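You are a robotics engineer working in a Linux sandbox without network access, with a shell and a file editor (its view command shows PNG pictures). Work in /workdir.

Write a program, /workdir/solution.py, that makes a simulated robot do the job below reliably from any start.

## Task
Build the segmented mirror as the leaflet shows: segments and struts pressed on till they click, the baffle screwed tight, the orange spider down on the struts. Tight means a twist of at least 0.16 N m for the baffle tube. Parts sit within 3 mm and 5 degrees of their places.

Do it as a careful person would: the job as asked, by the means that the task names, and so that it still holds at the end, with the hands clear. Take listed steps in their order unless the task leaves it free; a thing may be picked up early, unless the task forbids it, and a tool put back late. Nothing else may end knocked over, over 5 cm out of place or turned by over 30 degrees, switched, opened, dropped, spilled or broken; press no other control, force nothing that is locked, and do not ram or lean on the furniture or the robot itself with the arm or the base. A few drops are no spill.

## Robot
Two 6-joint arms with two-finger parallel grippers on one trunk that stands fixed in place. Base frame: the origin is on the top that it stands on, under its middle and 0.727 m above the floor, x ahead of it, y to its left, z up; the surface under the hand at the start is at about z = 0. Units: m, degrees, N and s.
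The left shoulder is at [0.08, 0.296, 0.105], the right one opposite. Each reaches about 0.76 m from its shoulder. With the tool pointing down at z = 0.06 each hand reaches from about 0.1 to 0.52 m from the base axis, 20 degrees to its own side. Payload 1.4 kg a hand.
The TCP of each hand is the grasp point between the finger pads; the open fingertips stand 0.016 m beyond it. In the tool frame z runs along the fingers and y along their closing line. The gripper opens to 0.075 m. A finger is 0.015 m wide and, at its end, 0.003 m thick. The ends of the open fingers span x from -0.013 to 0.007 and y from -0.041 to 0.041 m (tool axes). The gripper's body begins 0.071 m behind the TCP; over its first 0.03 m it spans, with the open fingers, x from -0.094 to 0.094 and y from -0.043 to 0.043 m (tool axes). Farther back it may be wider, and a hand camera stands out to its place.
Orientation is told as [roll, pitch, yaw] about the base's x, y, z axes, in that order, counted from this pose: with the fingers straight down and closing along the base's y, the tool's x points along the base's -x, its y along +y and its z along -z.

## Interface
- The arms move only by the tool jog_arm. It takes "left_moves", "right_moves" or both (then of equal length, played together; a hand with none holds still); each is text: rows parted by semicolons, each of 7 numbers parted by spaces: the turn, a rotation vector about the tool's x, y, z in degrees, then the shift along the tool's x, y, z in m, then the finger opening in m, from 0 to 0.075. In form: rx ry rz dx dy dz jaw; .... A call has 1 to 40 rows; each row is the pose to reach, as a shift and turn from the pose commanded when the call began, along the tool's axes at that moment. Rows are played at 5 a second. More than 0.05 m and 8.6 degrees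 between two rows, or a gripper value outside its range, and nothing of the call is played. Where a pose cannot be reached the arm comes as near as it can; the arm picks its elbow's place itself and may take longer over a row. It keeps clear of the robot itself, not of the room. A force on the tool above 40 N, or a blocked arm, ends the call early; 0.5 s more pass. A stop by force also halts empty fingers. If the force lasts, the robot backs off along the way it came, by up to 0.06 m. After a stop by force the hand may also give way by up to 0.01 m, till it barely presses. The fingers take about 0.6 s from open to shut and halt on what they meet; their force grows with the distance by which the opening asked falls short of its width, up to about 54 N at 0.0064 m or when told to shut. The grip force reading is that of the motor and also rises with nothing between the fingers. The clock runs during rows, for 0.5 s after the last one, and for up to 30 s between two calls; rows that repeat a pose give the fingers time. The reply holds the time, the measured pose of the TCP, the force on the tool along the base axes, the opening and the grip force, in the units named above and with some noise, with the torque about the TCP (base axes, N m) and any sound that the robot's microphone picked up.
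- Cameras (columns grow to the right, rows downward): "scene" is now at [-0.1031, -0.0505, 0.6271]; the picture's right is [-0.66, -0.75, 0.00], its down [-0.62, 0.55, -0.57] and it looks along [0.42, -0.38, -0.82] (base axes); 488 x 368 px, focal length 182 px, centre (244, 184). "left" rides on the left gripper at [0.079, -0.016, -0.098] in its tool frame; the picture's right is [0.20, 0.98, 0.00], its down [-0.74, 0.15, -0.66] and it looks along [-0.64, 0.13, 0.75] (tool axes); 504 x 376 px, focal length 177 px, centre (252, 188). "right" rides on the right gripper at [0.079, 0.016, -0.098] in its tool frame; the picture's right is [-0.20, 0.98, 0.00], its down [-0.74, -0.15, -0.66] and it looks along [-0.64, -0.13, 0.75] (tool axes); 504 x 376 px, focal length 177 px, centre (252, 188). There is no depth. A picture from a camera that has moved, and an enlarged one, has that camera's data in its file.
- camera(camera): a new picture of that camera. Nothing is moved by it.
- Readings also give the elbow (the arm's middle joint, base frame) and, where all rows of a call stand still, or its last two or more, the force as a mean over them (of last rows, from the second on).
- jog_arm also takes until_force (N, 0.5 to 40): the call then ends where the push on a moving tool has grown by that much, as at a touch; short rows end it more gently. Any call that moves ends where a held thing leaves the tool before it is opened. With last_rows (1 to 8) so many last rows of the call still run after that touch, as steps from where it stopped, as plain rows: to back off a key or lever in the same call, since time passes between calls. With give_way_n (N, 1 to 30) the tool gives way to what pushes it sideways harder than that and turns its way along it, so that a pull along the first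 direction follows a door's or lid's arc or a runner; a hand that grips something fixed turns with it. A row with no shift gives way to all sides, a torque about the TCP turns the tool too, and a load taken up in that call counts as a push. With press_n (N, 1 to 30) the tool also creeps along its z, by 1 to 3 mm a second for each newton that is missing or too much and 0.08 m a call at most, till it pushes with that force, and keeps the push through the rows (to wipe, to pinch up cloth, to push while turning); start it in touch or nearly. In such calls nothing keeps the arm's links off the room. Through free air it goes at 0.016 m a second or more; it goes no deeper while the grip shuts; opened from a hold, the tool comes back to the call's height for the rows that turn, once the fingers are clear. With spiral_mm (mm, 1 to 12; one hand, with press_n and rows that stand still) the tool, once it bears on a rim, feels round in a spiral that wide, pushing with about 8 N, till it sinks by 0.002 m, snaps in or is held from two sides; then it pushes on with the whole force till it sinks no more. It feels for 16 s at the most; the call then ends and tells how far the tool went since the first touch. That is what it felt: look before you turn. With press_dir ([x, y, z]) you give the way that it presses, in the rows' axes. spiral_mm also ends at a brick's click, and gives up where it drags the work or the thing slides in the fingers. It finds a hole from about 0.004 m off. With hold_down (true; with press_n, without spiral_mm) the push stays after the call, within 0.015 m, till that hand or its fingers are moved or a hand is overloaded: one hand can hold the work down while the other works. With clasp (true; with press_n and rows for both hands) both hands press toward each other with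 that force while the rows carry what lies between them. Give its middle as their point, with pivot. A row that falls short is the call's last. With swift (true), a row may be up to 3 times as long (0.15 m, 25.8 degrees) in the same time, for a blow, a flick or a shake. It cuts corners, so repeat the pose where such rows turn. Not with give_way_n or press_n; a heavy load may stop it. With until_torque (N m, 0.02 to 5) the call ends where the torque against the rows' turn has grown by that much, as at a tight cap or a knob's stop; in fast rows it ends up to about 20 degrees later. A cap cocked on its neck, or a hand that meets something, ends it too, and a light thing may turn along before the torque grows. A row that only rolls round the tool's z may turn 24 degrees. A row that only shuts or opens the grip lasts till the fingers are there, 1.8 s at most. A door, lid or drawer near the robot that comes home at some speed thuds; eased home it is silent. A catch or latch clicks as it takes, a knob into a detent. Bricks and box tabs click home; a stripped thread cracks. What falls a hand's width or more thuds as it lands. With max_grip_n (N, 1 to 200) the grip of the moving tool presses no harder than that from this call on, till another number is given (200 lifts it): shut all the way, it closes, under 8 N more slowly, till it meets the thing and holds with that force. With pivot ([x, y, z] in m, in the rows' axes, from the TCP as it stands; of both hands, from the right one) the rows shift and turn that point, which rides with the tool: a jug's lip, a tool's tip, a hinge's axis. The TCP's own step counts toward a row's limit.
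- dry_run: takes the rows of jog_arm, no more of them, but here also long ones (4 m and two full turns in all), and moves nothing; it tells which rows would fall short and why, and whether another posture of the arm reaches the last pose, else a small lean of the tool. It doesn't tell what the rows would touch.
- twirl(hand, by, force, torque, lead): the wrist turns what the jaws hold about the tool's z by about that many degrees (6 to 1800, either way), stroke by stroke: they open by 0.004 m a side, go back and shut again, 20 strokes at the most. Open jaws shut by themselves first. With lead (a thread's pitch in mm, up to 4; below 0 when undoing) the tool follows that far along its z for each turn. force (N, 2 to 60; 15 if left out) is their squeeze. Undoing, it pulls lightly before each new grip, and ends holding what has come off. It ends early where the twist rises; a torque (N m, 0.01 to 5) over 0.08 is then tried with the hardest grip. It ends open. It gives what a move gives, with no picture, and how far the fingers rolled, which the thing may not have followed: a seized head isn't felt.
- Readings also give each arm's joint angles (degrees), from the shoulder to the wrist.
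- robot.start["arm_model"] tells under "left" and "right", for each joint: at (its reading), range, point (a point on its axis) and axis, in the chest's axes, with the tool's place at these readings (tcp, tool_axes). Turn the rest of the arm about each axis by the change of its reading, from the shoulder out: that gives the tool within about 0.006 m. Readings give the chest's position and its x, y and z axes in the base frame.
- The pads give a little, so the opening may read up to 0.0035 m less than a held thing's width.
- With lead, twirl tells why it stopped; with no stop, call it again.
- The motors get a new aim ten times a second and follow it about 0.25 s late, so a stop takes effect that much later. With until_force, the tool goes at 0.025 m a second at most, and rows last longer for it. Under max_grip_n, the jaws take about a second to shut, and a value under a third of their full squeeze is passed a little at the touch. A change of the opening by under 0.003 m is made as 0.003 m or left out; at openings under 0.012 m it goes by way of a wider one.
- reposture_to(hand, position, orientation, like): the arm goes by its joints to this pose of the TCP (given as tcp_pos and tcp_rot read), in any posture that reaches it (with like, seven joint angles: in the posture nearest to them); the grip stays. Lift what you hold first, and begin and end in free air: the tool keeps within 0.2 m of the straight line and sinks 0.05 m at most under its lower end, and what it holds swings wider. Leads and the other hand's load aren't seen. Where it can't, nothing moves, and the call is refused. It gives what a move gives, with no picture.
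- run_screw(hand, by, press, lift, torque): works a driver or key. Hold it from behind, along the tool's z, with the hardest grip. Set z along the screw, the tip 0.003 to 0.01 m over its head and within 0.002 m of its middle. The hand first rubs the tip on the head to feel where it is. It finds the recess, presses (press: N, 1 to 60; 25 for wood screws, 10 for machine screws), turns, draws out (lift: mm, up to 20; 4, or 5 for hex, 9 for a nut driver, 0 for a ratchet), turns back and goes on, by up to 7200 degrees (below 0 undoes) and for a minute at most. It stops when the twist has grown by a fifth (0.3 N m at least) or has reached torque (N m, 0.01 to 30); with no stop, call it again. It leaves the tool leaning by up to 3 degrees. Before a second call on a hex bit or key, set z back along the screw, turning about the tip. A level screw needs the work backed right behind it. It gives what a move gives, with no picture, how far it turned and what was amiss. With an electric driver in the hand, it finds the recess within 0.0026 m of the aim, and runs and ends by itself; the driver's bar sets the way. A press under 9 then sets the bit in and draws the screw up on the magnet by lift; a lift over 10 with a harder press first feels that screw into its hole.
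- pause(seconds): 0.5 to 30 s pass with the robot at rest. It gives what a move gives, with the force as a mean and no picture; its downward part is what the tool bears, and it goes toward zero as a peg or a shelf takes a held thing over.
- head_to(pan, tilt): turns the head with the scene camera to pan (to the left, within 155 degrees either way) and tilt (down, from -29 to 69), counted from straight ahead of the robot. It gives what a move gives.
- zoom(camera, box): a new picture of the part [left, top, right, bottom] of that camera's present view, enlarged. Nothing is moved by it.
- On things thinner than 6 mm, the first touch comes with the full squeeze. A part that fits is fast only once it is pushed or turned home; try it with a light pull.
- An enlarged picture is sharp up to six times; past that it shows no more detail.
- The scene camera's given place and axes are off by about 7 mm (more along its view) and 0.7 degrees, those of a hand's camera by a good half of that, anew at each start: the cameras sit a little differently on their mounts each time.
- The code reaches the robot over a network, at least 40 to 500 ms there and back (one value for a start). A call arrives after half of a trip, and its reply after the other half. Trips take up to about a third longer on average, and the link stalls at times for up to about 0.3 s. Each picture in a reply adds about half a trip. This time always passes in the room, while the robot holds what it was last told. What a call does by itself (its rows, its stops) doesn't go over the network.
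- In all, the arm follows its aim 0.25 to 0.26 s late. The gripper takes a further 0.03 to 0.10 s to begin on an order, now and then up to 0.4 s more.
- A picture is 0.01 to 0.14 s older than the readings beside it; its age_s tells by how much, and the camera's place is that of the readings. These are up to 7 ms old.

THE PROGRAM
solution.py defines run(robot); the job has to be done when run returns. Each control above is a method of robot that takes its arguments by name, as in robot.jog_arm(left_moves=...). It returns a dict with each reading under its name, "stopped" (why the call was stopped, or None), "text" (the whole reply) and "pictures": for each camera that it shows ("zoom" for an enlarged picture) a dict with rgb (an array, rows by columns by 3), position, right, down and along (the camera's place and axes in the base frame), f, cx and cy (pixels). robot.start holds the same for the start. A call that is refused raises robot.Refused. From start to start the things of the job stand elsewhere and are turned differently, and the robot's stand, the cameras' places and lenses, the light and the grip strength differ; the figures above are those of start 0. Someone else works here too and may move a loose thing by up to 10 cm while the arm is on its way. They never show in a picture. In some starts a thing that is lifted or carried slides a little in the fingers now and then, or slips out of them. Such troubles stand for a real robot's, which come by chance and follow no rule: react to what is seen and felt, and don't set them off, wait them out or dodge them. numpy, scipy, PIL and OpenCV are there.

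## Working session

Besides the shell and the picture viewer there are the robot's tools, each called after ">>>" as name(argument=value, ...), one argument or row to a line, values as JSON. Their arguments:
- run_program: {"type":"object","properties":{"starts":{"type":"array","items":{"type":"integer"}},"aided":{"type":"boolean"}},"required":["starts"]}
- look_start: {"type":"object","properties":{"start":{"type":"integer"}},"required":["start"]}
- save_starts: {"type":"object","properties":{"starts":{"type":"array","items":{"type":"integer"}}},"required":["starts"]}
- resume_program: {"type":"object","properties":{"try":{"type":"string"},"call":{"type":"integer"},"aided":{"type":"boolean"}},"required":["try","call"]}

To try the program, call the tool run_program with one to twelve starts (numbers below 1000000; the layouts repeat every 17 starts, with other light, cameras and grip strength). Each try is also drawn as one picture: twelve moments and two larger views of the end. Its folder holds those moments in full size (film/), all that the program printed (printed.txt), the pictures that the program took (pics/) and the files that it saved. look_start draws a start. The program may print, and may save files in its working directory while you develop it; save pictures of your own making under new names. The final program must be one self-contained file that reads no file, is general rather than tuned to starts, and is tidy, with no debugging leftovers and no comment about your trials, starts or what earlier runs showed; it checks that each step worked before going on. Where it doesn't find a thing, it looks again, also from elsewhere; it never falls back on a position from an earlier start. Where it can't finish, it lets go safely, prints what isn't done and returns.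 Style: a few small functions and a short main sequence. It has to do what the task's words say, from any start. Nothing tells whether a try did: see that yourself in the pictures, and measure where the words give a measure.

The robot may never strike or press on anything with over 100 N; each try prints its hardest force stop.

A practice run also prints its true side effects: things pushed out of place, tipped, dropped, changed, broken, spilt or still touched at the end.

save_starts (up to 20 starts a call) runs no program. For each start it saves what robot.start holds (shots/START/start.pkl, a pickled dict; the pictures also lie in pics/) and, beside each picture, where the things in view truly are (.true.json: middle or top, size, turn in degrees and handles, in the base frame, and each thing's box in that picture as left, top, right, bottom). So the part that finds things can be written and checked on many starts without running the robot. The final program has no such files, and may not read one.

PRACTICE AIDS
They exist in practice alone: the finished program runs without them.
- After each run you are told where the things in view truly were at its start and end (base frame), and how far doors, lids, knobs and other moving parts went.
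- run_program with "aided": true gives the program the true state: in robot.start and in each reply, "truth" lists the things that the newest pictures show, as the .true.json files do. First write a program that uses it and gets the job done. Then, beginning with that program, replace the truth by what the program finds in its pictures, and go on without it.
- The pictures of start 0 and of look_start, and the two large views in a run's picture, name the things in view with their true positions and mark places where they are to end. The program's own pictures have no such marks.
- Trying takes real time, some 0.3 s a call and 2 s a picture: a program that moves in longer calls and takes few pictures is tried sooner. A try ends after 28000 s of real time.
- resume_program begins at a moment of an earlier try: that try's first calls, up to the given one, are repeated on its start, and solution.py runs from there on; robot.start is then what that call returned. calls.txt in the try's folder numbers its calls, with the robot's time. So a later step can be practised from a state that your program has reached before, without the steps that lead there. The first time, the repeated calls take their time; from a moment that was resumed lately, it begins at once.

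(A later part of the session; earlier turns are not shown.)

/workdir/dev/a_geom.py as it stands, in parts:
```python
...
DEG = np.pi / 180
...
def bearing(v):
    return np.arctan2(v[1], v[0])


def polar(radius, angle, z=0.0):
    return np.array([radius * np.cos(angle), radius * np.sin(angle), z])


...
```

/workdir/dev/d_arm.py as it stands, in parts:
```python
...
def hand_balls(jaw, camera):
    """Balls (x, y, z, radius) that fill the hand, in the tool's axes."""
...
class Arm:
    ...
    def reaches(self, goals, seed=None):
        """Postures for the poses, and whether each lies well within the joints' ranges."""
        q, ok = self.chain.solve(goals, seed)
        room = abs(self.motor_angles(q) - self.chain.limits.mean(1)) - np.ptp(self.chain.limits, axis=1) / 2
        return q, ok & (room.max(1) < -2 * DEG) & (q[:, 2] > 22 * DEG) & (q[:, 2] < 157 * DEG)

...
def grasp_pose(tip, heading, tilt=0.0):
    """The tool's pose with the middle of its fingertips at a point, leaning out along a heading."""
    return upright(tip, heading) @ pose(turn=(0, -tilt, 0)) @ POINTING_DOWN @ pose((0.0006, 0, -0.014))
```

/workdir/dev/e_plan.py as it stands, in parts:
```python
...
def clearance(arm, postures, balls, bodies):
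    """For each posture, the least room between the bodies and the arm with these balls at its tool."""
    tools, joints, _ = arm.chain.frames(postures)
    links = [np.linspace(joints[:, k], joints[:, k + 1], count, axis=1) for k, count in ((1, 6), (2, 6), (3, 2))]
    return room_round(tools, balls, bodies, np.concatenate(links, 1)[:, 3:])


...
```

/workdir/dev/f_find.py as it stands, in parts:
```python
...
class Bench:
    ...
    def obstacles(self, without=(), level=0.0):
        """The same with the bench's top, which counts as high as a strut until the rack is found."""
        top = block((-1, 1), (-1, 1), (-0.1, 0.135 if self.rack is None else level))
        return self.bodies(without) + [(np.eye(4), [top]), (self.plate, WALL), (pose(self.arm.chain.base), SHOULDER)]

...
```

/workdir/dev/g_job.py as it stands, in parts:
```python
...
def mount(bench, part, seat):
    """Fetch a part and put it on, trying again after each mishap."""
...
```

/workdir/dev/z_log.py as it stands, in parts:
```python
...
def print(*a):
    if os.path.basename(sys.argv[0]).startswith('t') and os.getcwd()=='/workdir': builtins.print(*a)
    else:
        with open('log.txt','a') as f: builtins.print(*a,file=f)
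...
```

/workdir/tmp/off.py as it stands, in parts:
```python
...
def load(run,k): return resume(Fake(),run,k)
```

```bash
cd /workdir && cat dev/z_log.py dev/mk.sh dev/build.py tmp/e.py tmp/sub.py tmp/brief.sh tmp/off.py tmp/show.py dev/emu.py dev/dbg.py; ls tmp runs
```

```text
import pickle, sys, time
LOG=[]; LIVE=[]
import builtins, os
def print(*a):
    if os.path.basename(sys.argv[0]).startswith('t') and os.getcwd()=='/workdir': builtins.print(*a)
    else:
        with open('log.txt','a') as f: builtins.print(*a,file=f)
def fmt(T): return f"{np.round(T[:3,3]*1e3,1)} {np.round(Rotation.from_matrix(T[:3,:3]).as_euler('xyz',degrees=True),2)}"
np.set_printoptions(suppress=True,linewidth=200)
_note=Arm.note
def note(self,reply):
    r=_note(self,reply)
    extra=[l for l in r['text'].split('\n') if not l.startswith(('left_','right_','chest','head','clock')) and 'joints allow' not in l]
    extra=[l for l in extra if not l.startswith('stops so far')]
    if VERB or extra: print('   .',r['clock'],'tool',fmt(self.tool@POINTING_DOWN),'F',self.force,'w',self.width,r[self.side+'_finger_force'],extra)
    return r
Arm.note=note; VERB=True
_look=Arm.look
def look(self,*a,**k):
    v=_look(self,*a,**k); LOG.append(dict(rgb=v.rgb.astype('u1'),f=v.f,centre=v.centre,camera=v.camera,tool=self.tool,read_q=self.read_q,width=self.width,clock=self.reply['clock'],pic=None)); v.index=len(LOG)-1; return v
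Arm.look=look
def save(**k): pickle.dump(dict(views=LOG,**k),open('log.pkl','wb'))
def truth(robot,name):
    return [t for t in robot.camera(camera='scene')['truth'] if name in t['name']]
def restore(robot,run,start,side='right'):
    L=pickle.load(open(f'/workdir/runs/{run}/log.pkl','rb')); S=pickle.load(open(f'/workdir/shots/{start}/start.pkl','rb'))
    class R: pass
    r=R(); r.start=S; a=Arm(r,side); a.robot=robot; a.error=L['error']; a.mount=L['mount']; a.note(robot.pause(seconds=0.5)); a.aim=a.read; a.jaw=OPEN if a.reply[side+'_finger_force']<5 else 0
    return a,L['plate']

def truth_check(b):
    T=b.robot.camera(camera='scene').get('truth',[]); S=inv(b.skew)
    for t in b.loose:
        c=apply(S,t.pose[:3,3]); d=[(norm(np.array(u['centre'][:2])-c[:2]),u['name']) for u in T]
        print('  known',t.kind.name,fmt(t.pose),[(round(x*1e3),n) for x,n in sorted(d)[:1]])
    for u in T:
        if u['name']=='leaflet': print('  leaflet true',u['centre'],u['yaw'],'found',fmt(S@b.fixed[-1][0]))

import types, io
def _view(rgb,f,c,cam,bodies): return View(dict(rgb=rgb,f=f,cx=c[0]+.5,cy=c[1]+.5),cam,bodies)
class _P(pickle.Pickler):
    def persistent_id(self,o):
        if o is _view: return ('kind','_view')
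        if o is ROBOT[0]: return ('robot',)
        if isinstance(o,Kind): return ('kind',[k for k,v in globals().items() if v is o][0])
        if isinstance(o,type) and globals().get(o.__name__) is o and o.__module__==__name__: return ('kind',o.__name__)
    def reducer_override(self,o):
        if isinstance(o,View): return (_view,(o.rgb.astype('u1'),o.f,o.centre,o.camera,o.bodies))
        if type(o).__module__==__name__ and not isinstance(o,(type,Kind)): return (object.__new__,(type(o),),o.__dict__)
        return NotImplemented
class _U(pickle.Unpickler):
    def persistent_load(self,p): return ROBOT[0] if p[0]=='robot' else globals()[p[1]]
ROBOT=[None]; CALLS=[0]
class Counting:
    def __init__(self,r): self._r=r; self.start=r.start; self.Refused=r.Refused
    def __getattr__(self,n):
        f=getattr(self._r,n)
        def g(**k):
            CALLS[0]+=1
            if CALLS[0]>1300 or time.process_time()>1500: raise SystemError('too many calls')
            return f(**k)
        return g
SEEKS=[]
def checkpoint(b,name,extra=None):
    b.extra=extra
    with open(f'cp_{name}.pkl','wb') as f: _P(f).dump((CALLS[0],b))
    b.extra=None
    print('== checkpoint',name,'call',CALLS[0],'clock',b.arm.reply['clock'])
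def resume(robot,run,name):
    ROBOT[0]=robot; CALLS[0],b=_U(open(f'/workdir/runs/{run}/cp_{name}.pkl','rb')).load(); return b

FITS=[]; _fit=fit
def fit(views,guess,solids,spread,reach=0.004):
    r=_fit(views,guess,solids,spread,reach)
    idx=[v.index for v in views if hasattr(v,'index')]
    if idx: FITS.append(dict(views=idx,guess=guess,pose=r.pose,share=r.share,count=r.count,solids=[(s.corners,s.colour) for s in solids] if len(solids)<12 else len(solids),spread=spread))
    return r
def save(**k): pickle.dump(dict(views=LOG,fits=FITS,seeks=SEEKS,**k),open('log.pkl','wb'))
cd /workdir && python3 dev/build.py dev/a_geom.py dev/b_parts.py dev/c_vision.py dev/d_arm.py dev/e_plan.py dev/f_find.py dev/g_job.py dev/z_log.py ${1:-tmp/e.py} && python3 -c "import solution"
import sys, re, os
out=[]; drop=('#dev',) if os.environ.get('FINAL') is None else ('#dev','#dbg')
for f in sys.argv[1:]:
    out.append(''.join(l for l in open(f) if not l.rstrip().endswith(drop)).strip('\n'))
open('/workdir/solution.py','w').write('\n\n\n'.join(out)+'\n')
RESUME=None
LAST=11
def run(robot):
    global VERB; VERB=False
    robot=ROBOT[0]=Counting(robot); b=None
    try:
        if RESUME: b=resume(robot,*RESUME); first=RESUME[1]
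        else:
            b=Bench(robot); first=0
            b.find_backplate(); b.calibrate(); print('errors',np.round(b.arm.error[:12]/DEG,2),np.round(b.arm.error[12:]*1e3,1))
            b.survey({FULL_RACK:1,SEGMENT:6,BAFFLE:1,SPIDER:1}); truth_check(b)
        for k in range(first,LAST):
            checkpoint(b,k); mount(b,*STEPS[k])
        checkpoint(b,LAST)
    except Trouble as t: print('FAILED',t)
    finally:
        save(error=b.arm and b.arm.error,mount=b.arm and b.arm.mount,plate=b.plate)
def sub(p,*pairs):
    p='/workdir/dev/'+p; s=open(p).read()
    for a,b in pairs:
        assert s.count(a)>=1,(p,a)
        s=s.replace(a,b)
    open(p,'w').write(s)
def between(p,a,b,new):
    p='/workdir/dev/'+p; s=open(p).read(); i=s.index(a); j=s.index(b,i+1) if b else len(s)
    open(p,'w').write(s[:i]+new+s[j:])
# usage: brief.sh runprefix : the notable lines of each log
for d in /workdir/runs/$1_start*; do echo "=== $(basename $d) last: $(grep checkpoint $d/log.txt | tail -1)"; grep -E "trying again|FAILED|SLID|LOST|spiral|stopped|reach" $d/log.txt | grep -v "torque grew" | cut -c1-${2:-200} | uniq | head -${3:-10}; head -c 1500 $d/printed.txt | tail -12; done
import sys; sys.path.insert(0,'/workdir')
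import solution; from solution import *
solution.VERB=False
class Fake: pass
def load(run,k): return resume(Fake(),run,k)
import sys; sys.path.insert(0,'/workdir/dev')
from dbg import *
# usage: show.py run cols scale idx...
L=pickle.load(open(f'/workdir/runs/{sys.argv[1]}/log.pkl','rb'))
if len(sys.argv)==2:
    for i,v in enumerate(L['views']): print(i,v['clock'],round(v['f']),v['width'],fmt(v['tool']))
else:
    sc=float(sys.argv[3]); sheet([cv2.resize(L['views'][int(i)]['rgb'],None,fx=sc,fy=sc,interpolation=cv2.INTER_AREA if sc<1 else cv2.INTER_CUBIC) for i in sys.argv[4:]],'/workdir/tmp/a.png',int(sys.argv[2]))
from tr import *
def survey(i):
    D=pickle.load(open(f'/workdir/runs/{"010" if i<9 else "011"}_start{i}/survey.pkl','rb')); P=D['P']; W=P[0]; k=2.9
    h,w=W['rgb'].shape[:2]; M=np.zeros((int(h*k),int(w*k),3),'u1'); f=W['f']*k; cx,cy=W['cx']*k,W['cy']*k
    for p in P[1:]:
        s=f/p['f']; A=np.array([[s,0,cx-.5-s*(p['cx']-.5)],[0,s,cy-.5-s*(p['cy']-.5)]])
        im=cv2.warpAffine(np.asarray(p['rgb'],'u1'),A,M.shape[1::-1],flags=cv2.INTER_CUBIC,borderMode=cv2.BORDER_REPLICATE); m=cv2.warpAffine(np.ones(p['rgb'].shape[:2],'u1'),A,M.shape[1::-1],flags=cv2.INTER_NEAREST)>0; M[m]=im[m]
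    C=told_camera(W); whole=View(W,C); big=View(dict(rgb=M,f=f,cx=cx,cy=cy),C)
    T={(t['name'],tuple(t['centre'])):t for t in truths(i)+D['truth']}
    return (lambda pts=None: whole if pts is None else big),list(T.values()),D
import json, pickle, glob
from c_vision import *
def loadpic(fn,camera=None):
    p=json.load(open(fn.replace('.png','.json'))); p['rgb']=cv2.imread(fn)[...,::-1].copy(); return View(p,told_camera(p) if camera is None else camera)
def draw(v,bodies,sc=2,crop=None,all=False):
    im=cv2.resize(v.rgb.astype('u1'),None,fx=sc,fy=sc,interpolation=cv2.INTER_CUBIC)
    for k,(T,S) in enumerate(bodies):
        P=np.vstack([silhouette(v,T,s,4)[0] for s in S]) if all else outline(v,T,S)[0]
        for u in v.pixels(apply(T,P)):
            if np.all(np.abs(u)<3000): cv2.circle(im,tuple(np.round(((u+.5)*sc-.5)*16).astype(int)),14,[(255,0,0),(0,255,0),(255,0,255),(0,255,255)][k%4],-1,cv2.LINE_AA,4)
    return im
def sheet(ims,fn='tmp/a.png',cols=2):
    h=max(i.shape[0] for i in ims); w=max(i.shape[1] for i in ims); rows=(len(ims)+cols-1)//cols
    W=np.zeros((h*rows,w*cols,3),'u1')
    for k,i in enumerate(ims): W[k//cols*h:k//cols*h+i.shape[0],k%cols*w:k%cols*w+i.shape[1]]=i
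    cv2.imwrite(fn,W[...,::-1])
def fmt(T): return f"{np.round(T[:3,3]*1e3,1)} {np.round(Rotation.from_matrix(T[:3,:3]).as_euler('xyz',degrees=True),2)}"
runs:
002_start1
003_start1
004_start1
005_start1
006_start1
007_start1
008_start1
009_start1
010_start0
010_start1
010_start2
010_start3
010_start4
010_start5
010_start6
010_start7
010_start8
011_start10
011_start11
011_start12
011_start13
011_start14
011_start15
011_start16
011_start9
012_start1
012_start10
012_start13
012_start4
012_start5
013_start1
014_start1
015_start1
016_start1
017_start1
018_start1
019_start0
019_start13
019_start2
019_start3
019_start5
019_start6
020_start2
021_start10
021_start11
021_start12
021_start13
021_start14
021_start3
021_start4
021_start5
021_start6
021_start7
021_start8
021_start9
022_start2
022_start9
023_start0
023_start10
023_start11
023_start12
023_start13
023_start9
024_start14
024_start4
024_start5
024_start6
024_start7
024_start8
025_start1
025_start15
025_start16
025_start2
025_start3
026_start12
026_start14
026_start4
026_start5
026_start6
026_start7

tmp:
a.png
b.png
ba.pkl
benchframes.pkl
brief.sh
e.py
e_drop.py
e_dry.py
f.py
g.py
grid.py
init.py
m0.png
m1.png
m2.png
m3.png
m4.png
m5.png
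mont.py
off.py
p.py
p1.py
p2.py
p3.py
p4.py
reach.py
show.py
sub.py
t.py
t1.py
t2.py
t_dry.py
t_lay.py
t_near.py
t_rack.py
top.py
```

```bash
cd /workdir && head -60 runs/026_start5/log.txt | cut -c1-220; ls runs/026_start5 runs/026_start5/pics | head -70; nproc; free -g
```

```text
    backplate 0.92 [321.  339.4  29.2] [ 0.15 -0.28 15.05] 0.96 295 0.98
    fingers [ 0.4  0.8 -7.4] [-0.  0.  0.] 0.7508437248828608 0.6733870967741935
    plate [321.1 337.7  28.1] [ 1.06  3.05 17.35] 0.85 0.96 367
    plate [338.6 338.   29.3] [ 0.57  0.95 17.42] 0.98 0.97 356
    plate [340.8 338.3  28.5] [-0.33  0.27 15.49] 0.94 0.95 344
    plate [341.  339.3  28.3] [-0.32 -0.11 15.74] 0.97 0.97 333
    plate [341.4 339.8  28.8] [ 0.08 -0.03 15.16] 0.99 0.98 319
    leaflet [230.4  17.8 -29. ] [  0.   0. -86.] 0.6186125720920155 38.35397946970496 [19, 21, 22, 22, 23, 24]
errors [ 0.   -0.12 -0.32 -3.42 -0.32 -1.96  0.   -0.01 -0.02  0.21 -0.01 -0.  ] [ 0.  -0.1 -0.   5.5 11.8  0.8]
    strut rack 0.41 [414.1 439.1  -0. ] [ -0.07   0.08 172.05] 0.2 11 0.04
    strut rack 0.26 [846.9 485.8   0. ] [ 0.22  0.11 44.02] 0.05 16 0.04
    strut rack 0.25 [286.9 229.9  -0. ] [-0.01 -0.31 39.55] 0.15 31 0.14
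    mirror segment 0.98 [357.2 102.9   0.3] [-0.15 -0.49 17.22] 0.97 115 0.98
    mirror segment 0.97 [442.  162.    0.3] [-0.11 -0.51 18.22] 0.99 105 0.99
    mirror segment 0.97 [315.2 -48.2   0.1] [-0.32 -0.23 44.01] 0.98 128 0.98
    mirror segment 0.96 [246.3 197.    0.3] [-0.01 -0.36 28.14] 0.99 126 0.97
    mirror segment 0.96 [274.9  45.    0.2] [-0.21 -0.42 34.03] 0.99 130 0.99
    mirror segment 0.95 [119.1 161.1   0.2] [ 0.01  0.02 40.8 ] 0.86 109 0.98
    baffle tube 0.31 [590.4 377.2  -0. ] [-0.02 -0.06 -0.18] 0.19 18 0.22
    baffle tube 0.25 [203.4 310.3   0. ] [-0.01 -0.    1.78] 0.06 7 0.07
    spider 0.95 [638.1 364.1   0.1] [-0.58 -0.21 68.44] 0.91 214 0.98
    strut rack 0.38 [533.1 468.7   0.1] [-0.16 -0.44 30.25] 0.34 70 0.28
    strut rack 0.28 [417.1 518.1  -0. ] [-0.08  0.03 53.47] 0.2 41 0.21
    baffle tube 0.91 [408.8 517.4  -0.5] [ 0.33 -0.19  2.79] 0.95 124 0.96
  known mirror segment [357.2 102.9   0.3] [-0.15 -0.49 17.22] [(4, 'mirror segment')]
  known mirror segment [442.  162.    0.3] [-0.11 -0.51 18.22] [(4, 'mirror segment')]
  known mirror segment [315.2 -48.2   0.1] [-0.32 -0.23 44.01] [(5, 'mirror segment')]
  known mirror segment [246.3 197.    0.3] [-0.01 -0.36 28.14] [(5, 'mirror segment')]
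  known mirror segment [274.9  45.    0.2] [-0.21 -0.42 34.03] [(5, 'mirror segment')]
  known mirror segment [119.1 161.1   0.2] [ 0.01  0.02 40.8 ] [(5, 'mirror segment')]
  known spider [638.1 364.1   0.1] [-0.58 -0.21 68.44] [(22, 'secondary mirror spider')]
  known baffle tube [408.8 517.4  -0.5] [ 0.33 -0.19  2.79] [(3, 'baffle tube')]
  leaflet true [0.224, 0.578, 0.133] 48.0 found [145.  488.4  -3.4] [ 0.04 -0.07 49.67]
== checkpoint 0 call 35 clock 33.7
no mirror segment can be gripped; trying again
no mirror segment can be gripped; trying again
no mirror segment can be gripped; trying again
no mirror segment can be gripped; trying again
no mirror segment can be gripped; trying again
no mirror segment can be gripped; trying again
no mirror segment can be gripped; trying again
no mirror segment can be gripped; trying again
no mirror segment can be gripped; trying again
no mirror segment can be gripped; trying again
no mirror segment can be gripped; trying again
no mirror segment can be gripped; trying again
FAILED the mirror segment could not be put on
runs/026_start5:
calls.txt
cp_0.pkl
film
film.png
log.pkl
log.txt
pics
printed.txt
solution.py

runs/026_start5/pics:
000_left.json
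000_left.png
000_right.json
000_right.png
000_scene.json
000_scene.png
004_scene.json
004_scene.png
005_zoom.json
005_zoom.png
008_left.json
008_left.png
010_zoom.json
010_zoom.png
011_left.json
011_left.png
014_left.json
014_left.png
017_left.json
017_left.png
019_left.json
019_left.png
022_left.json
022_left.png
023_scene.json
023_scene.png
024_zoom.json
024_zoom.png
025_zoom.json
025_zoom.png
027_zoom.json
027_zoom.png
028_zoom.json
028_zoom.png
029_zoom.json
029_zoom.png
030_zoom.json
030_zoom.png
031_zoom.json
031_zoom.png
032_zoom.json
032_zoom.png
033_zoom.json
033_zoom.png
034_zoom.json
034_zoom.png
036_zoom.json
036_zoom.png
037_zoom.json
037_zoom.png
039_left.json
039_left.png
040_zoom.json
040_zoom.png
042_zoom.json
042_zoom.png
043_zoom.json
043_zoom.png
2
               total        used        free      shared  buff/cache   available
Mem:               3           0           3           0           0           3
Swap:              0           0           0
```

```bash
cd /workdir && cat tmp/t_rack.py; cat dev/tr.py; cat tmp/t_lay.py; cat tmp/e_drop.py
```

```text
import sys; sys.path.insert(0,'/workdir/dev')
from emu import *
import f_find
from f_find import pinpoint, likeness
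for i in range(17):
    look,T,D=survey(i); st=[t for t in T if 'strut' in t['name']]
    P=np.unique(np.array([t['centre'] for t in st]).round(3),axis=0)
    if len(P)!=3: print(i,'struts',len(P)); continue
    c=P.mean(0); G=upright((c[0],c[1],0),bearing(P[2]-P[0])); v=look(1)
    f=pinpoint(v,G,FULL_RACK.solids,8,0.008)
    out=[]
    for dx in (-.05,.05):
        g=fit([v],f.pose@pose((dx,0,0)),FULL_RACK.solids,(0.003,0.003,.002,0.005,0.005,0.05),0.003); out.append((round(g.share,2),round(likeness(v,g.pose,FULL_RACK.solids),2)))
    print(i,fmt(inv(G)@f.pose),round(f.share,2),f.count,round(likeness(v,f.pose,FULL_RACK.solids),2),out,'whole',round(slide(look(),[f.pose],FULL_RACK.solids,grid(.008,.004),.004).share,2))
from dbg import *
from b_parts import *
def truths(i):
    T={}
    for f in glob.glob(f'/workdir/shots/{i}/pics/*.true.json'):
        d=json.load(open(f)); d=d if isinstance(d,list) else d.get('things',d)
        for t in d: T[(t['name'],tuple(t['centre']))]=t
    return list(T.values())
import sys; sys.path.insert(0,'/workdir/dev')
from emu import *
ims=[]
for i in range(17):
    _,T,D=survey(i); P={}
    for t in T: P.setdefault(t['name'],[]).append(t)
    S=pickle.load(open(f'shots/{i}/start.pkl','rb'))
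    seg=np.unique(np.array([t['centre'][:2] for t in P['mirror segment']]).round(3),axis=0)
    side=1 if np.mean([t['centre'][1] for t in P['carbon strut']+P.get('leaflet',[])])>0 else -1
    base=np.array([.06,.3*side]); r=lambda n:sorted(set(round(norm(np.array(t['centre'][:2])-base),2) for t in P.get(n,[])))
    print(i,side,'seg',np.array(r('mirror segment')),'baf',np.array(r('baffle tube')),'strut',np.array(r('carbon strut')),'spid',np.array(r('secondary mirror spider')),'other',{n:np.array(r(n)) for n in P if n not in('mirror segment','baffle tube','carbon strut','secondary mirror spider','leaflet')})
def drop(b,part,seat,where,tilt=0):
    pick(b,part,b.plate@seat); arm=b.arm
    if where is None: P=raised(free_spot(b),0.035)
    else:
        rad=bearing(arm.chain.base-b.plate[:3,3])+where[1]*DEG
        P=best_turn(b,[upright(b.plate[:3,3]*(1,1,0)+polar(where[0],rad,where[2]),a*DEG) for a in (0,20,40)])
    carry(b,P)
    if tilt: arm.shift(arm.tool@pose(turn=(0,tilt*DEG,0)))
    print('#### drop',part.name,fmt(arm.tool@b.held.pose))
    arm.grip(0.07); recover(b)
    print('#### truth',[(t['centre'],t['yaw'],t['tilt']) for t in SEEKS[-1][3] if part.name.split()[-1] in t['name']])
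    print('#### found',fmt(inv(b.skew)@b.loose[-1].pose@pose(UP*part.length/2)),b.loose[-1].kind.name)
def run(robot):
    global VERB; VERB=False
    robot=ROBOT[0]=Counting(robot); b=None
    try:
        b=Bench(robot)
        b.find_backplate(); b.calibrate()
        b.survey({FULL_RACK:1,SEGMENT:6,BAFFLE:1,SPIDER:1}); truth_check(b)
        for k,(part,seat,where,tilt) in enumerate([(SEGMENT,PEGS[0],(0.112,70,0.07),0),(SEGMENT,PEGS[1],(0.04,0,0.08),0),(STRUT,SOCKETS[0],None,12),(BAFFLE,STEPS[6][1],None,35),(STRUT,SOCKETS[1],None,-12)]):
            checkpoint(b,k)
            try:
                drop(b,part,seat,where,tilt)
                if any(t.views for t in b.loose): mount(b,part,seat)
            except Trouble as t:
                print('FAILED',t)
                if b.held: let_go(b)
    finally:
        save(error=b.arm and b.arm.error,mount=b.arm and b.arm.mount,plate=b.plate)
```

```bash
cd /workdir && python3 -c "
import cv2,numpy as np
fs=['023_scene','024_zoom','037_zoom','039_left','040_zoom','042_zoom']
ims=[cv2.imread(f'runs/026_start5/pics/{f}.png') for f in fs]
W=np.zeros((2*380,3*510,3),'u1')
for k,i in enumerate(ims): W[k//3*380:k//3*380+i.shape[0],k%3*510:k%3*510+i.shape[1]]=i
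cv2.imwrite('tmp/a.png',W)"
```

```text
(no output)
```

View /workdir/tmp/a.png

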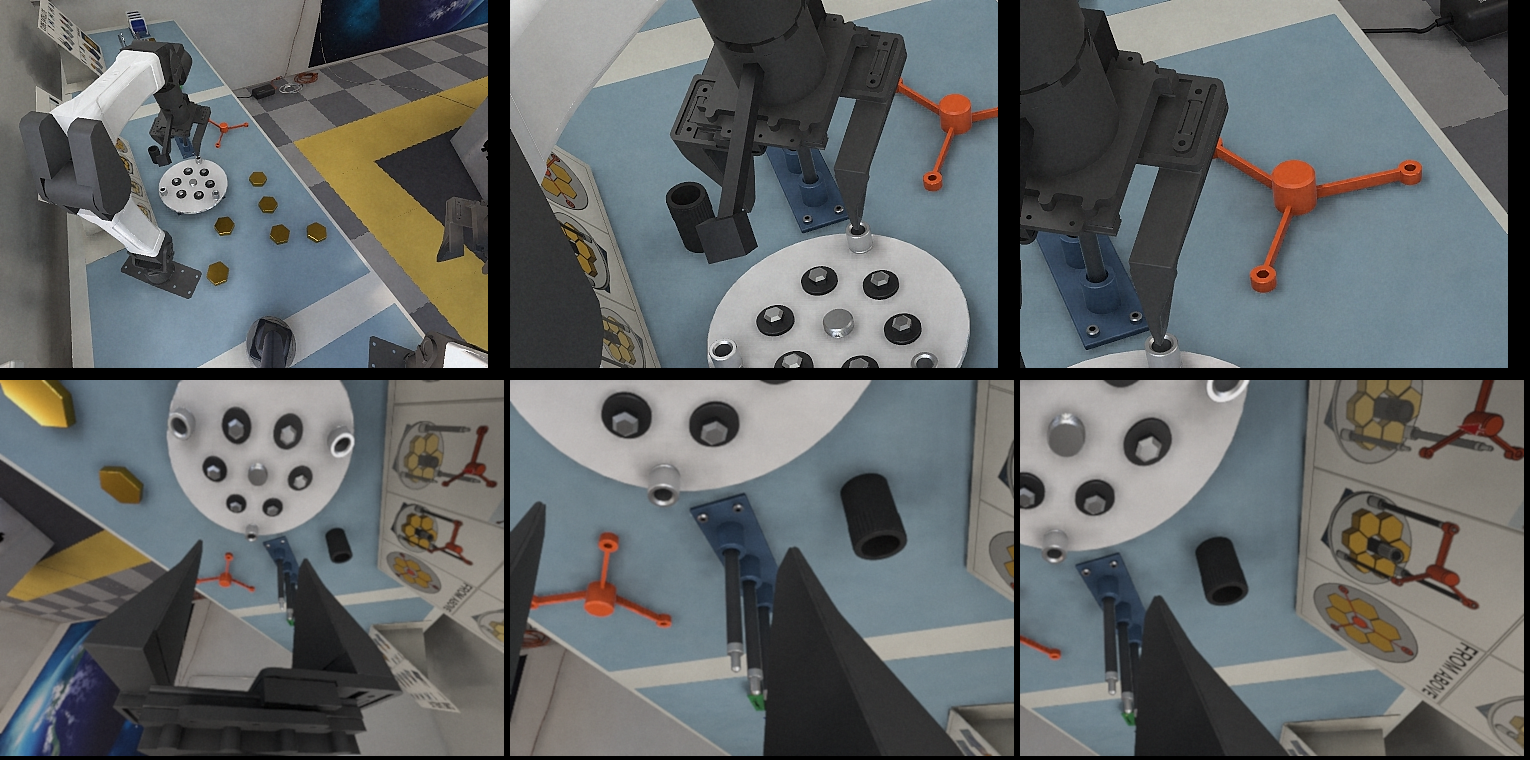

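```bash
cd /workdir && cat > tmp/t3.py <<'E'
from off import *
b=load('026_start5',0); arm=b.arm
heading = bearing(b.plate[:3, 3] - arm.chain.base)
balls=hand_balls(arm.jaw,arm.mount[:3,3])
for swing in (45,-45,90,-90,0):
  for r,z,t in ((0.18,0.175,20),(0.18,0.165,15),(0.2,0.2,30),(0.22,0.22,35),(0.16,0.17,15)):
    way=heading+swing*DEG
    g=grasp_pose(arm.chain.base+polar(r,way,z),way,t*DEG)
    q,ok=arm.reaches(g)
    print(swing,r,z,t,ok,np.round(q/DEG),[round(float(clearance(arm,q,balls,[o])[0]),3) for o in b.obstacles() if clearance(arm,q,balls,[o])[0]<0.05])
print(np.round(arm.chain.limits/DEG))
E
python3 tmp/t3.py
```

```text
45 0.18 0.175 20 [ True] [[-53. -28. 110.  77.  90.   0.]] [-0.014, 0.038, 0.035]
45 0.18 0.165 15 [ True] [[-53. -23. 110.  78.  90.   0.]] [-0.018, 0.028, 0.04]
45 0.2 0.2 30 [ True] [[-53. -31. 109.  72.  90.   0.]] [-0.004, 0.031]
45 0.22 0.22 35 [ True] [[-53. -30. 105.  70.  90.   0.]] [0.004, 0.032]
45 0.16 0.17 15 [ True] [[-53. -27. 111.  81.  90.   0.]] [-0.015, 0.033, 0.036]
-45 0.18 0.175 20 [ True] [[ 37. -28. 110.  77.  90.   0.]] [-0.029, 0.038, 0.035]
-45 0.18 0.165 15 [ True] [[ 37. -23. 110.  78.  90.   0.]] [-0.017, 0.028, 0.04]
-45 0.2 0.2 30 [ True] [[ 37. -31. 109.  72.  90.   0.]] [-0.039, 0.031]
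-45 0.22 0.22 35 [ True] [[ 37. -30. 105.  70.  90.   0.]] [-0.036, 0.032]
-45 0.16 0.17 15 [ True] [[ 37. -27. 111.  81.  90.   0.]] [-0.028, 0.033, 0.036]
90 0.18 0.175 20 [ True] [[-98. -28. 110.  77.  90.   0.]] [-0.016, 0.038, 0.033, 0.035]
90 0.18 0.165 15 [ True] [[-98. -23. 110.  78.  90.   0.]] [-0.013, 0.028, 0.025, 0.04]
90 0.2 0.2 30 [ True] [[-98. -31. 109.  72.  90.   0.]] [-0.005, 0.034, 0.031]
90 0.22 0.22 35 [ True] [[-98. -30. 105.  70.  90.   0.]] [0.004, 0.026, 0.032]
90 0.16 0.17 15 [ True] [[-98. -27. 111.  81.  90.   0.]] [-0.021, 0.033, 0.041, 0.036]
-90 0.18 0.175 20 [ True] [[ 82. -28. 110.  77.  90.   0.]] [-0.017, 0.038, 0.035]
-90 0.18 0.165 15 [ True] [[ 82. -23. 110.  78.  90.   0.]] [-0.008, 0.028, 0.04]
-90 0.2 0.2 30 [ True] [[ 82. -31. 109.  72.  90.   0.]] [-0.025, 0.031]
-90 0.22 0.22 35 [ True] [[ 82. -30. 105.  70.  90.   0.]] [-0.023, 0.032]
-90 0.16 0.17 15 [ True] [[ 82. -27. 111.  81.  90.   0.]] [-0.016, 0.033, 0.036]
0 0.18 0.175 20 [ True] [[ -8. -28. 110.  77.  90.   0.]] [-0.004, 0.038, 0.035]
0 0.18 0.165 15 [ True] [[ -8. -23. 110.  78.  90.   0.]] [-0.005, 0.028, 0.04]
0 0.2 0.2 30 [ True] [[ -8. -31. 109.  72.  90.   0.]] [0.002, 0.031]
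0 0.22 0.22 35 [ True] [[ -8. -30. 105.  70.  90.   0.]] [0.0, 0.032]
0 0.16 0.17 15 [ True] [[ -8. -27. 111.  81.  90.   0.]] [-0.005, 0.033, 0.036]
[[-148.  173.]
 [ -88.  118.]
 [   2.  175.]
 [ -88.   88.]
 [   2.  178.]
 [-118.  118.]]
```

```bash
cd /workdir && for d in runs/02[3-6]_start*; do echo "$d $(grep -E '^    leaflet' $d/log.txt | cut -c1-150) | $(grep 'leaflet true' $d/log.txt| cut -c1-120)"; done
```

```text
runs/023_start0     leaflet [236.2 -91.4 -29. ] [  0.   0. -98.] 0.4687505370995962 122.81264072009421 [22, 24, 28, 29, 45, 58] | 
runs/023_start10     leaflet [191.1 -91.5 -29. ] [  0.   0. -94.] 0.4165604985980503 99.97451966353206 [17, 20, 23, 28, 36, 42] |   leaflet true [0.57, -0.152, 0.133] -50.0 found [ 574.4 -148.9   16.7] [ -0.12  -0.09 -50.  ]
runs/023_start11     leaflet [236.2 -91.4 -29. ] [  0.   0. -94.] 0.4333663470123307 47.67029817135637 [19, 19, 19, 20, 21, 21] |   leaflet true [0.223, 0.558, 0.133] 46.0 found [209.7 565.6   1.2] [-0.02 -0.19 42.33]
runs/023_start12     leaflet [196.6 -16.8 -29. ] [  0.   0. -94.] 0.4299498206739382 83.84021503141796 [20, 20, 21, 24, 32, 36] |   leaflet true [0.56, -0.128, 0.133] -45.0 found [ 555.3 -136.7    3.6] [ -0.03  -0.09 -47.45]
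runs/023_start13     leaflet [231.2 142.2 -29. ] [  0.   0. -90.] 0.6625498613485846 60.954587244069785 [21, 21, 23, 29, 40, 40] |   leaflet true [0.229, -0.562, 0.133] 134.0 found [ 236.3 -567.7    2.5] [ -0.    -0.17 133.89]
runs/023_start9     leaflet [236.5  45.2 -29. ] [  0.   0. -78.] 0.36338266069404956 89.39213453073619 [21, 21, 22, 24, 28, 32] |   leaflet true [0.569, 0.097, 0.133] -127.0 found [577.8 107.2  13.8] [  -0.01   -0.02 -123.73]
runs/024_start14     leaflet [230.5  -5.8 -29. ] [  0.   0. -82.] 0.5143516795150413 127.04486484021521 [26, 29, 33, 34, 44, 65] |   leaflet true [0.574, -0.103, 0.133] -37.0 found [575.5 -81.3  -1.8] [ -0.41  -0.34 -36.54]
runs/024_start4     leaflet [225.1  46.1 -29. ] [  0.   0. -98.] 0.4093382289697349 101.92521901346399 [21, 22, 24, 30, 41, 42] |   leaflet true [0.54, -0.069, 0.133] -50.0 found [537.1 -67.9 -23.3] [ -0.08  -0.05 -53.96]
runs/024_start5     leaflet [230.4  17.8 -29. ] [  0.   0. -86.] 0.6325249626352161 38.58402272074818 [20, 20, 21, 22, 23, 24] |   leaflet true [0.224, 0.578, 0.133] 48.0 found [145.  487.4  -3.1] [ 0.04 -0.05 49.94]
runs/024_start6     leaflet [219.3  -5.6 -29. ] [  0.   0. -90.] 0.4296053621798531 109.11976199368269 [23, 23, 24, 24, 40, 47] |   leaflet true [0.527, -0.07, 0.133] -45.0 found [518.4 -68.2 -11. ] [ -0.2   -0.08 -44.73]
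runs/024_start7     leaflet [208.2 -51.6 -29. ] [  0.   0. -94.] 0.4034688846272544 98.44640784905008 [30, 31, 33, 36, 39, 40] | 
runs/024_start8     leaflet [224.7 -33.9 -29. ] [  0.   0. -90.] 0.4989644746071281 126.23801207560341 [25, 26, 32, 38, 47, 63] |   leaflet true [0.517, -0.051, 0.133] -43.0 found [524.4 -51.   -1.6] [ -0.23   0.04 -42.99]
runs/025_start1     leaflet [235.9 -56.6 -29. ] [  0.   0. -98.] 0.4381942328989884 113.93050055373699 [30, 33, 33, 40, 45, 50] | 
runs/025_start15     leaflet [230.7  85.6 -29. ] [  0.   0. -94.] 0.4480103041911531 112.89859665617058 [21, 30, 30, 35, 38, 51] |   leaflet true [0.51, -0.033, 0.133] -47.0 found [505.1 -32.2   6. ] [ -0.12  -0.24 -47.41]
runs/025_start16     leaflet [241.2 -51.2 -29. ] [  0.   0. -90.] 0.45831955502241917 103.58021943506674 [27, 35, 36, 45, 47, 47] |   leaflet true [0.611, -0.124, 0.133] -43.0 found [ 609.7 -119.1    4.1] [ -0.24  -0.17 -42.62]
runs/025_start2     leaflet [253.4 -51.9 -29. ] [  0.   0. -90.] 0.4287646570661598 102.4747530388122 [27, 29, 36, 37, 42, 44] |   leaflet true [0.62, -0.119, 0.133] -45.0 found [ 624.1 -118.3   -3.7] [ -0.35  -0.23 -45.14]
runs/025_start3     leaflet [240.9 -63.9 -29. ] [  0.   0. -90.] 0.44357486127151496 75.40772641615754 [17, 18, 18, 21, 27, 33] |   leaflet true [0.5, -0.387, 0.133] -88.0 found [ 505.5 -375.8   18.1] [ -0.03  -0.38 -89.47]
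runs/026_start12     leaflet [196.6 -16.8 -29. ] [  0.   0. -94.] 0.41835983980931085 81.99852860262493 [19, 20, 21, 26, 33, 34] |   leaflet true [0.56, -0.128, 0.133] -45.0 found [ 555.2 -136.6    3.2] [  0.01  -0.01 -47.53]
runs/026_start14     leaflet [230.6  -5.7 -29. ] [  0.   0. -82.] 0.5107690153217838 128.7137918610895 [28, 30, 32, 35, 41, 66] |   leaflet true [0.574, -0.103, 0.133] -37.0 found [575.1 -81.   -1.7] [ -0.32  -0.32 -36.28]
runs/026_start4     leaflet [225.1  46.1 -29. ] [  0.   0. -98.] 0.4070016748944734 102.97142374830177 [21, 23, 23, 30, 40, 42] |   leaflet true [0.54, -0.069, 0.133] -50.0 found [538.  -67.6 -23.1] [ -0.11  -0.18 -54.07]
runs/026_start5     leaflet [230.4  17.8 -29. ] [  0.   0. -86.] 0.6186125720920155 38.35397946970496 [19, 21, 22, 22, 23, 24] |   leaflet true [0.224, 0.578, 0.133] 48.0 found [145.  488.4  -3.4] [ 0.04 -0.07 49.67]
runs/026_start6     leaflet [219.3  -5.6 -29. ] [  0.   0. -90.] 0.4275597179836543 110.73796695776646 [22, 23, 24, 26, 38, 47] |   leaflet true [0.527, -0.07, 0.133] -45.0 found [518.6 -68.5 -10.8] [ -0.22  -0.08 -44.78]
runs/026_start7     leaflet [207.7 -50.8 -29. ] [  0.   0. -94.] 0.39529606754945773 101.9863854277601 [29, 32, 34, 36, 40, 40] | 
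```

```bash
cd /workdir && python3 tmp/show.py 026_start5 3 1 0 2 3 4 5 6
```

```text
(no output)
```

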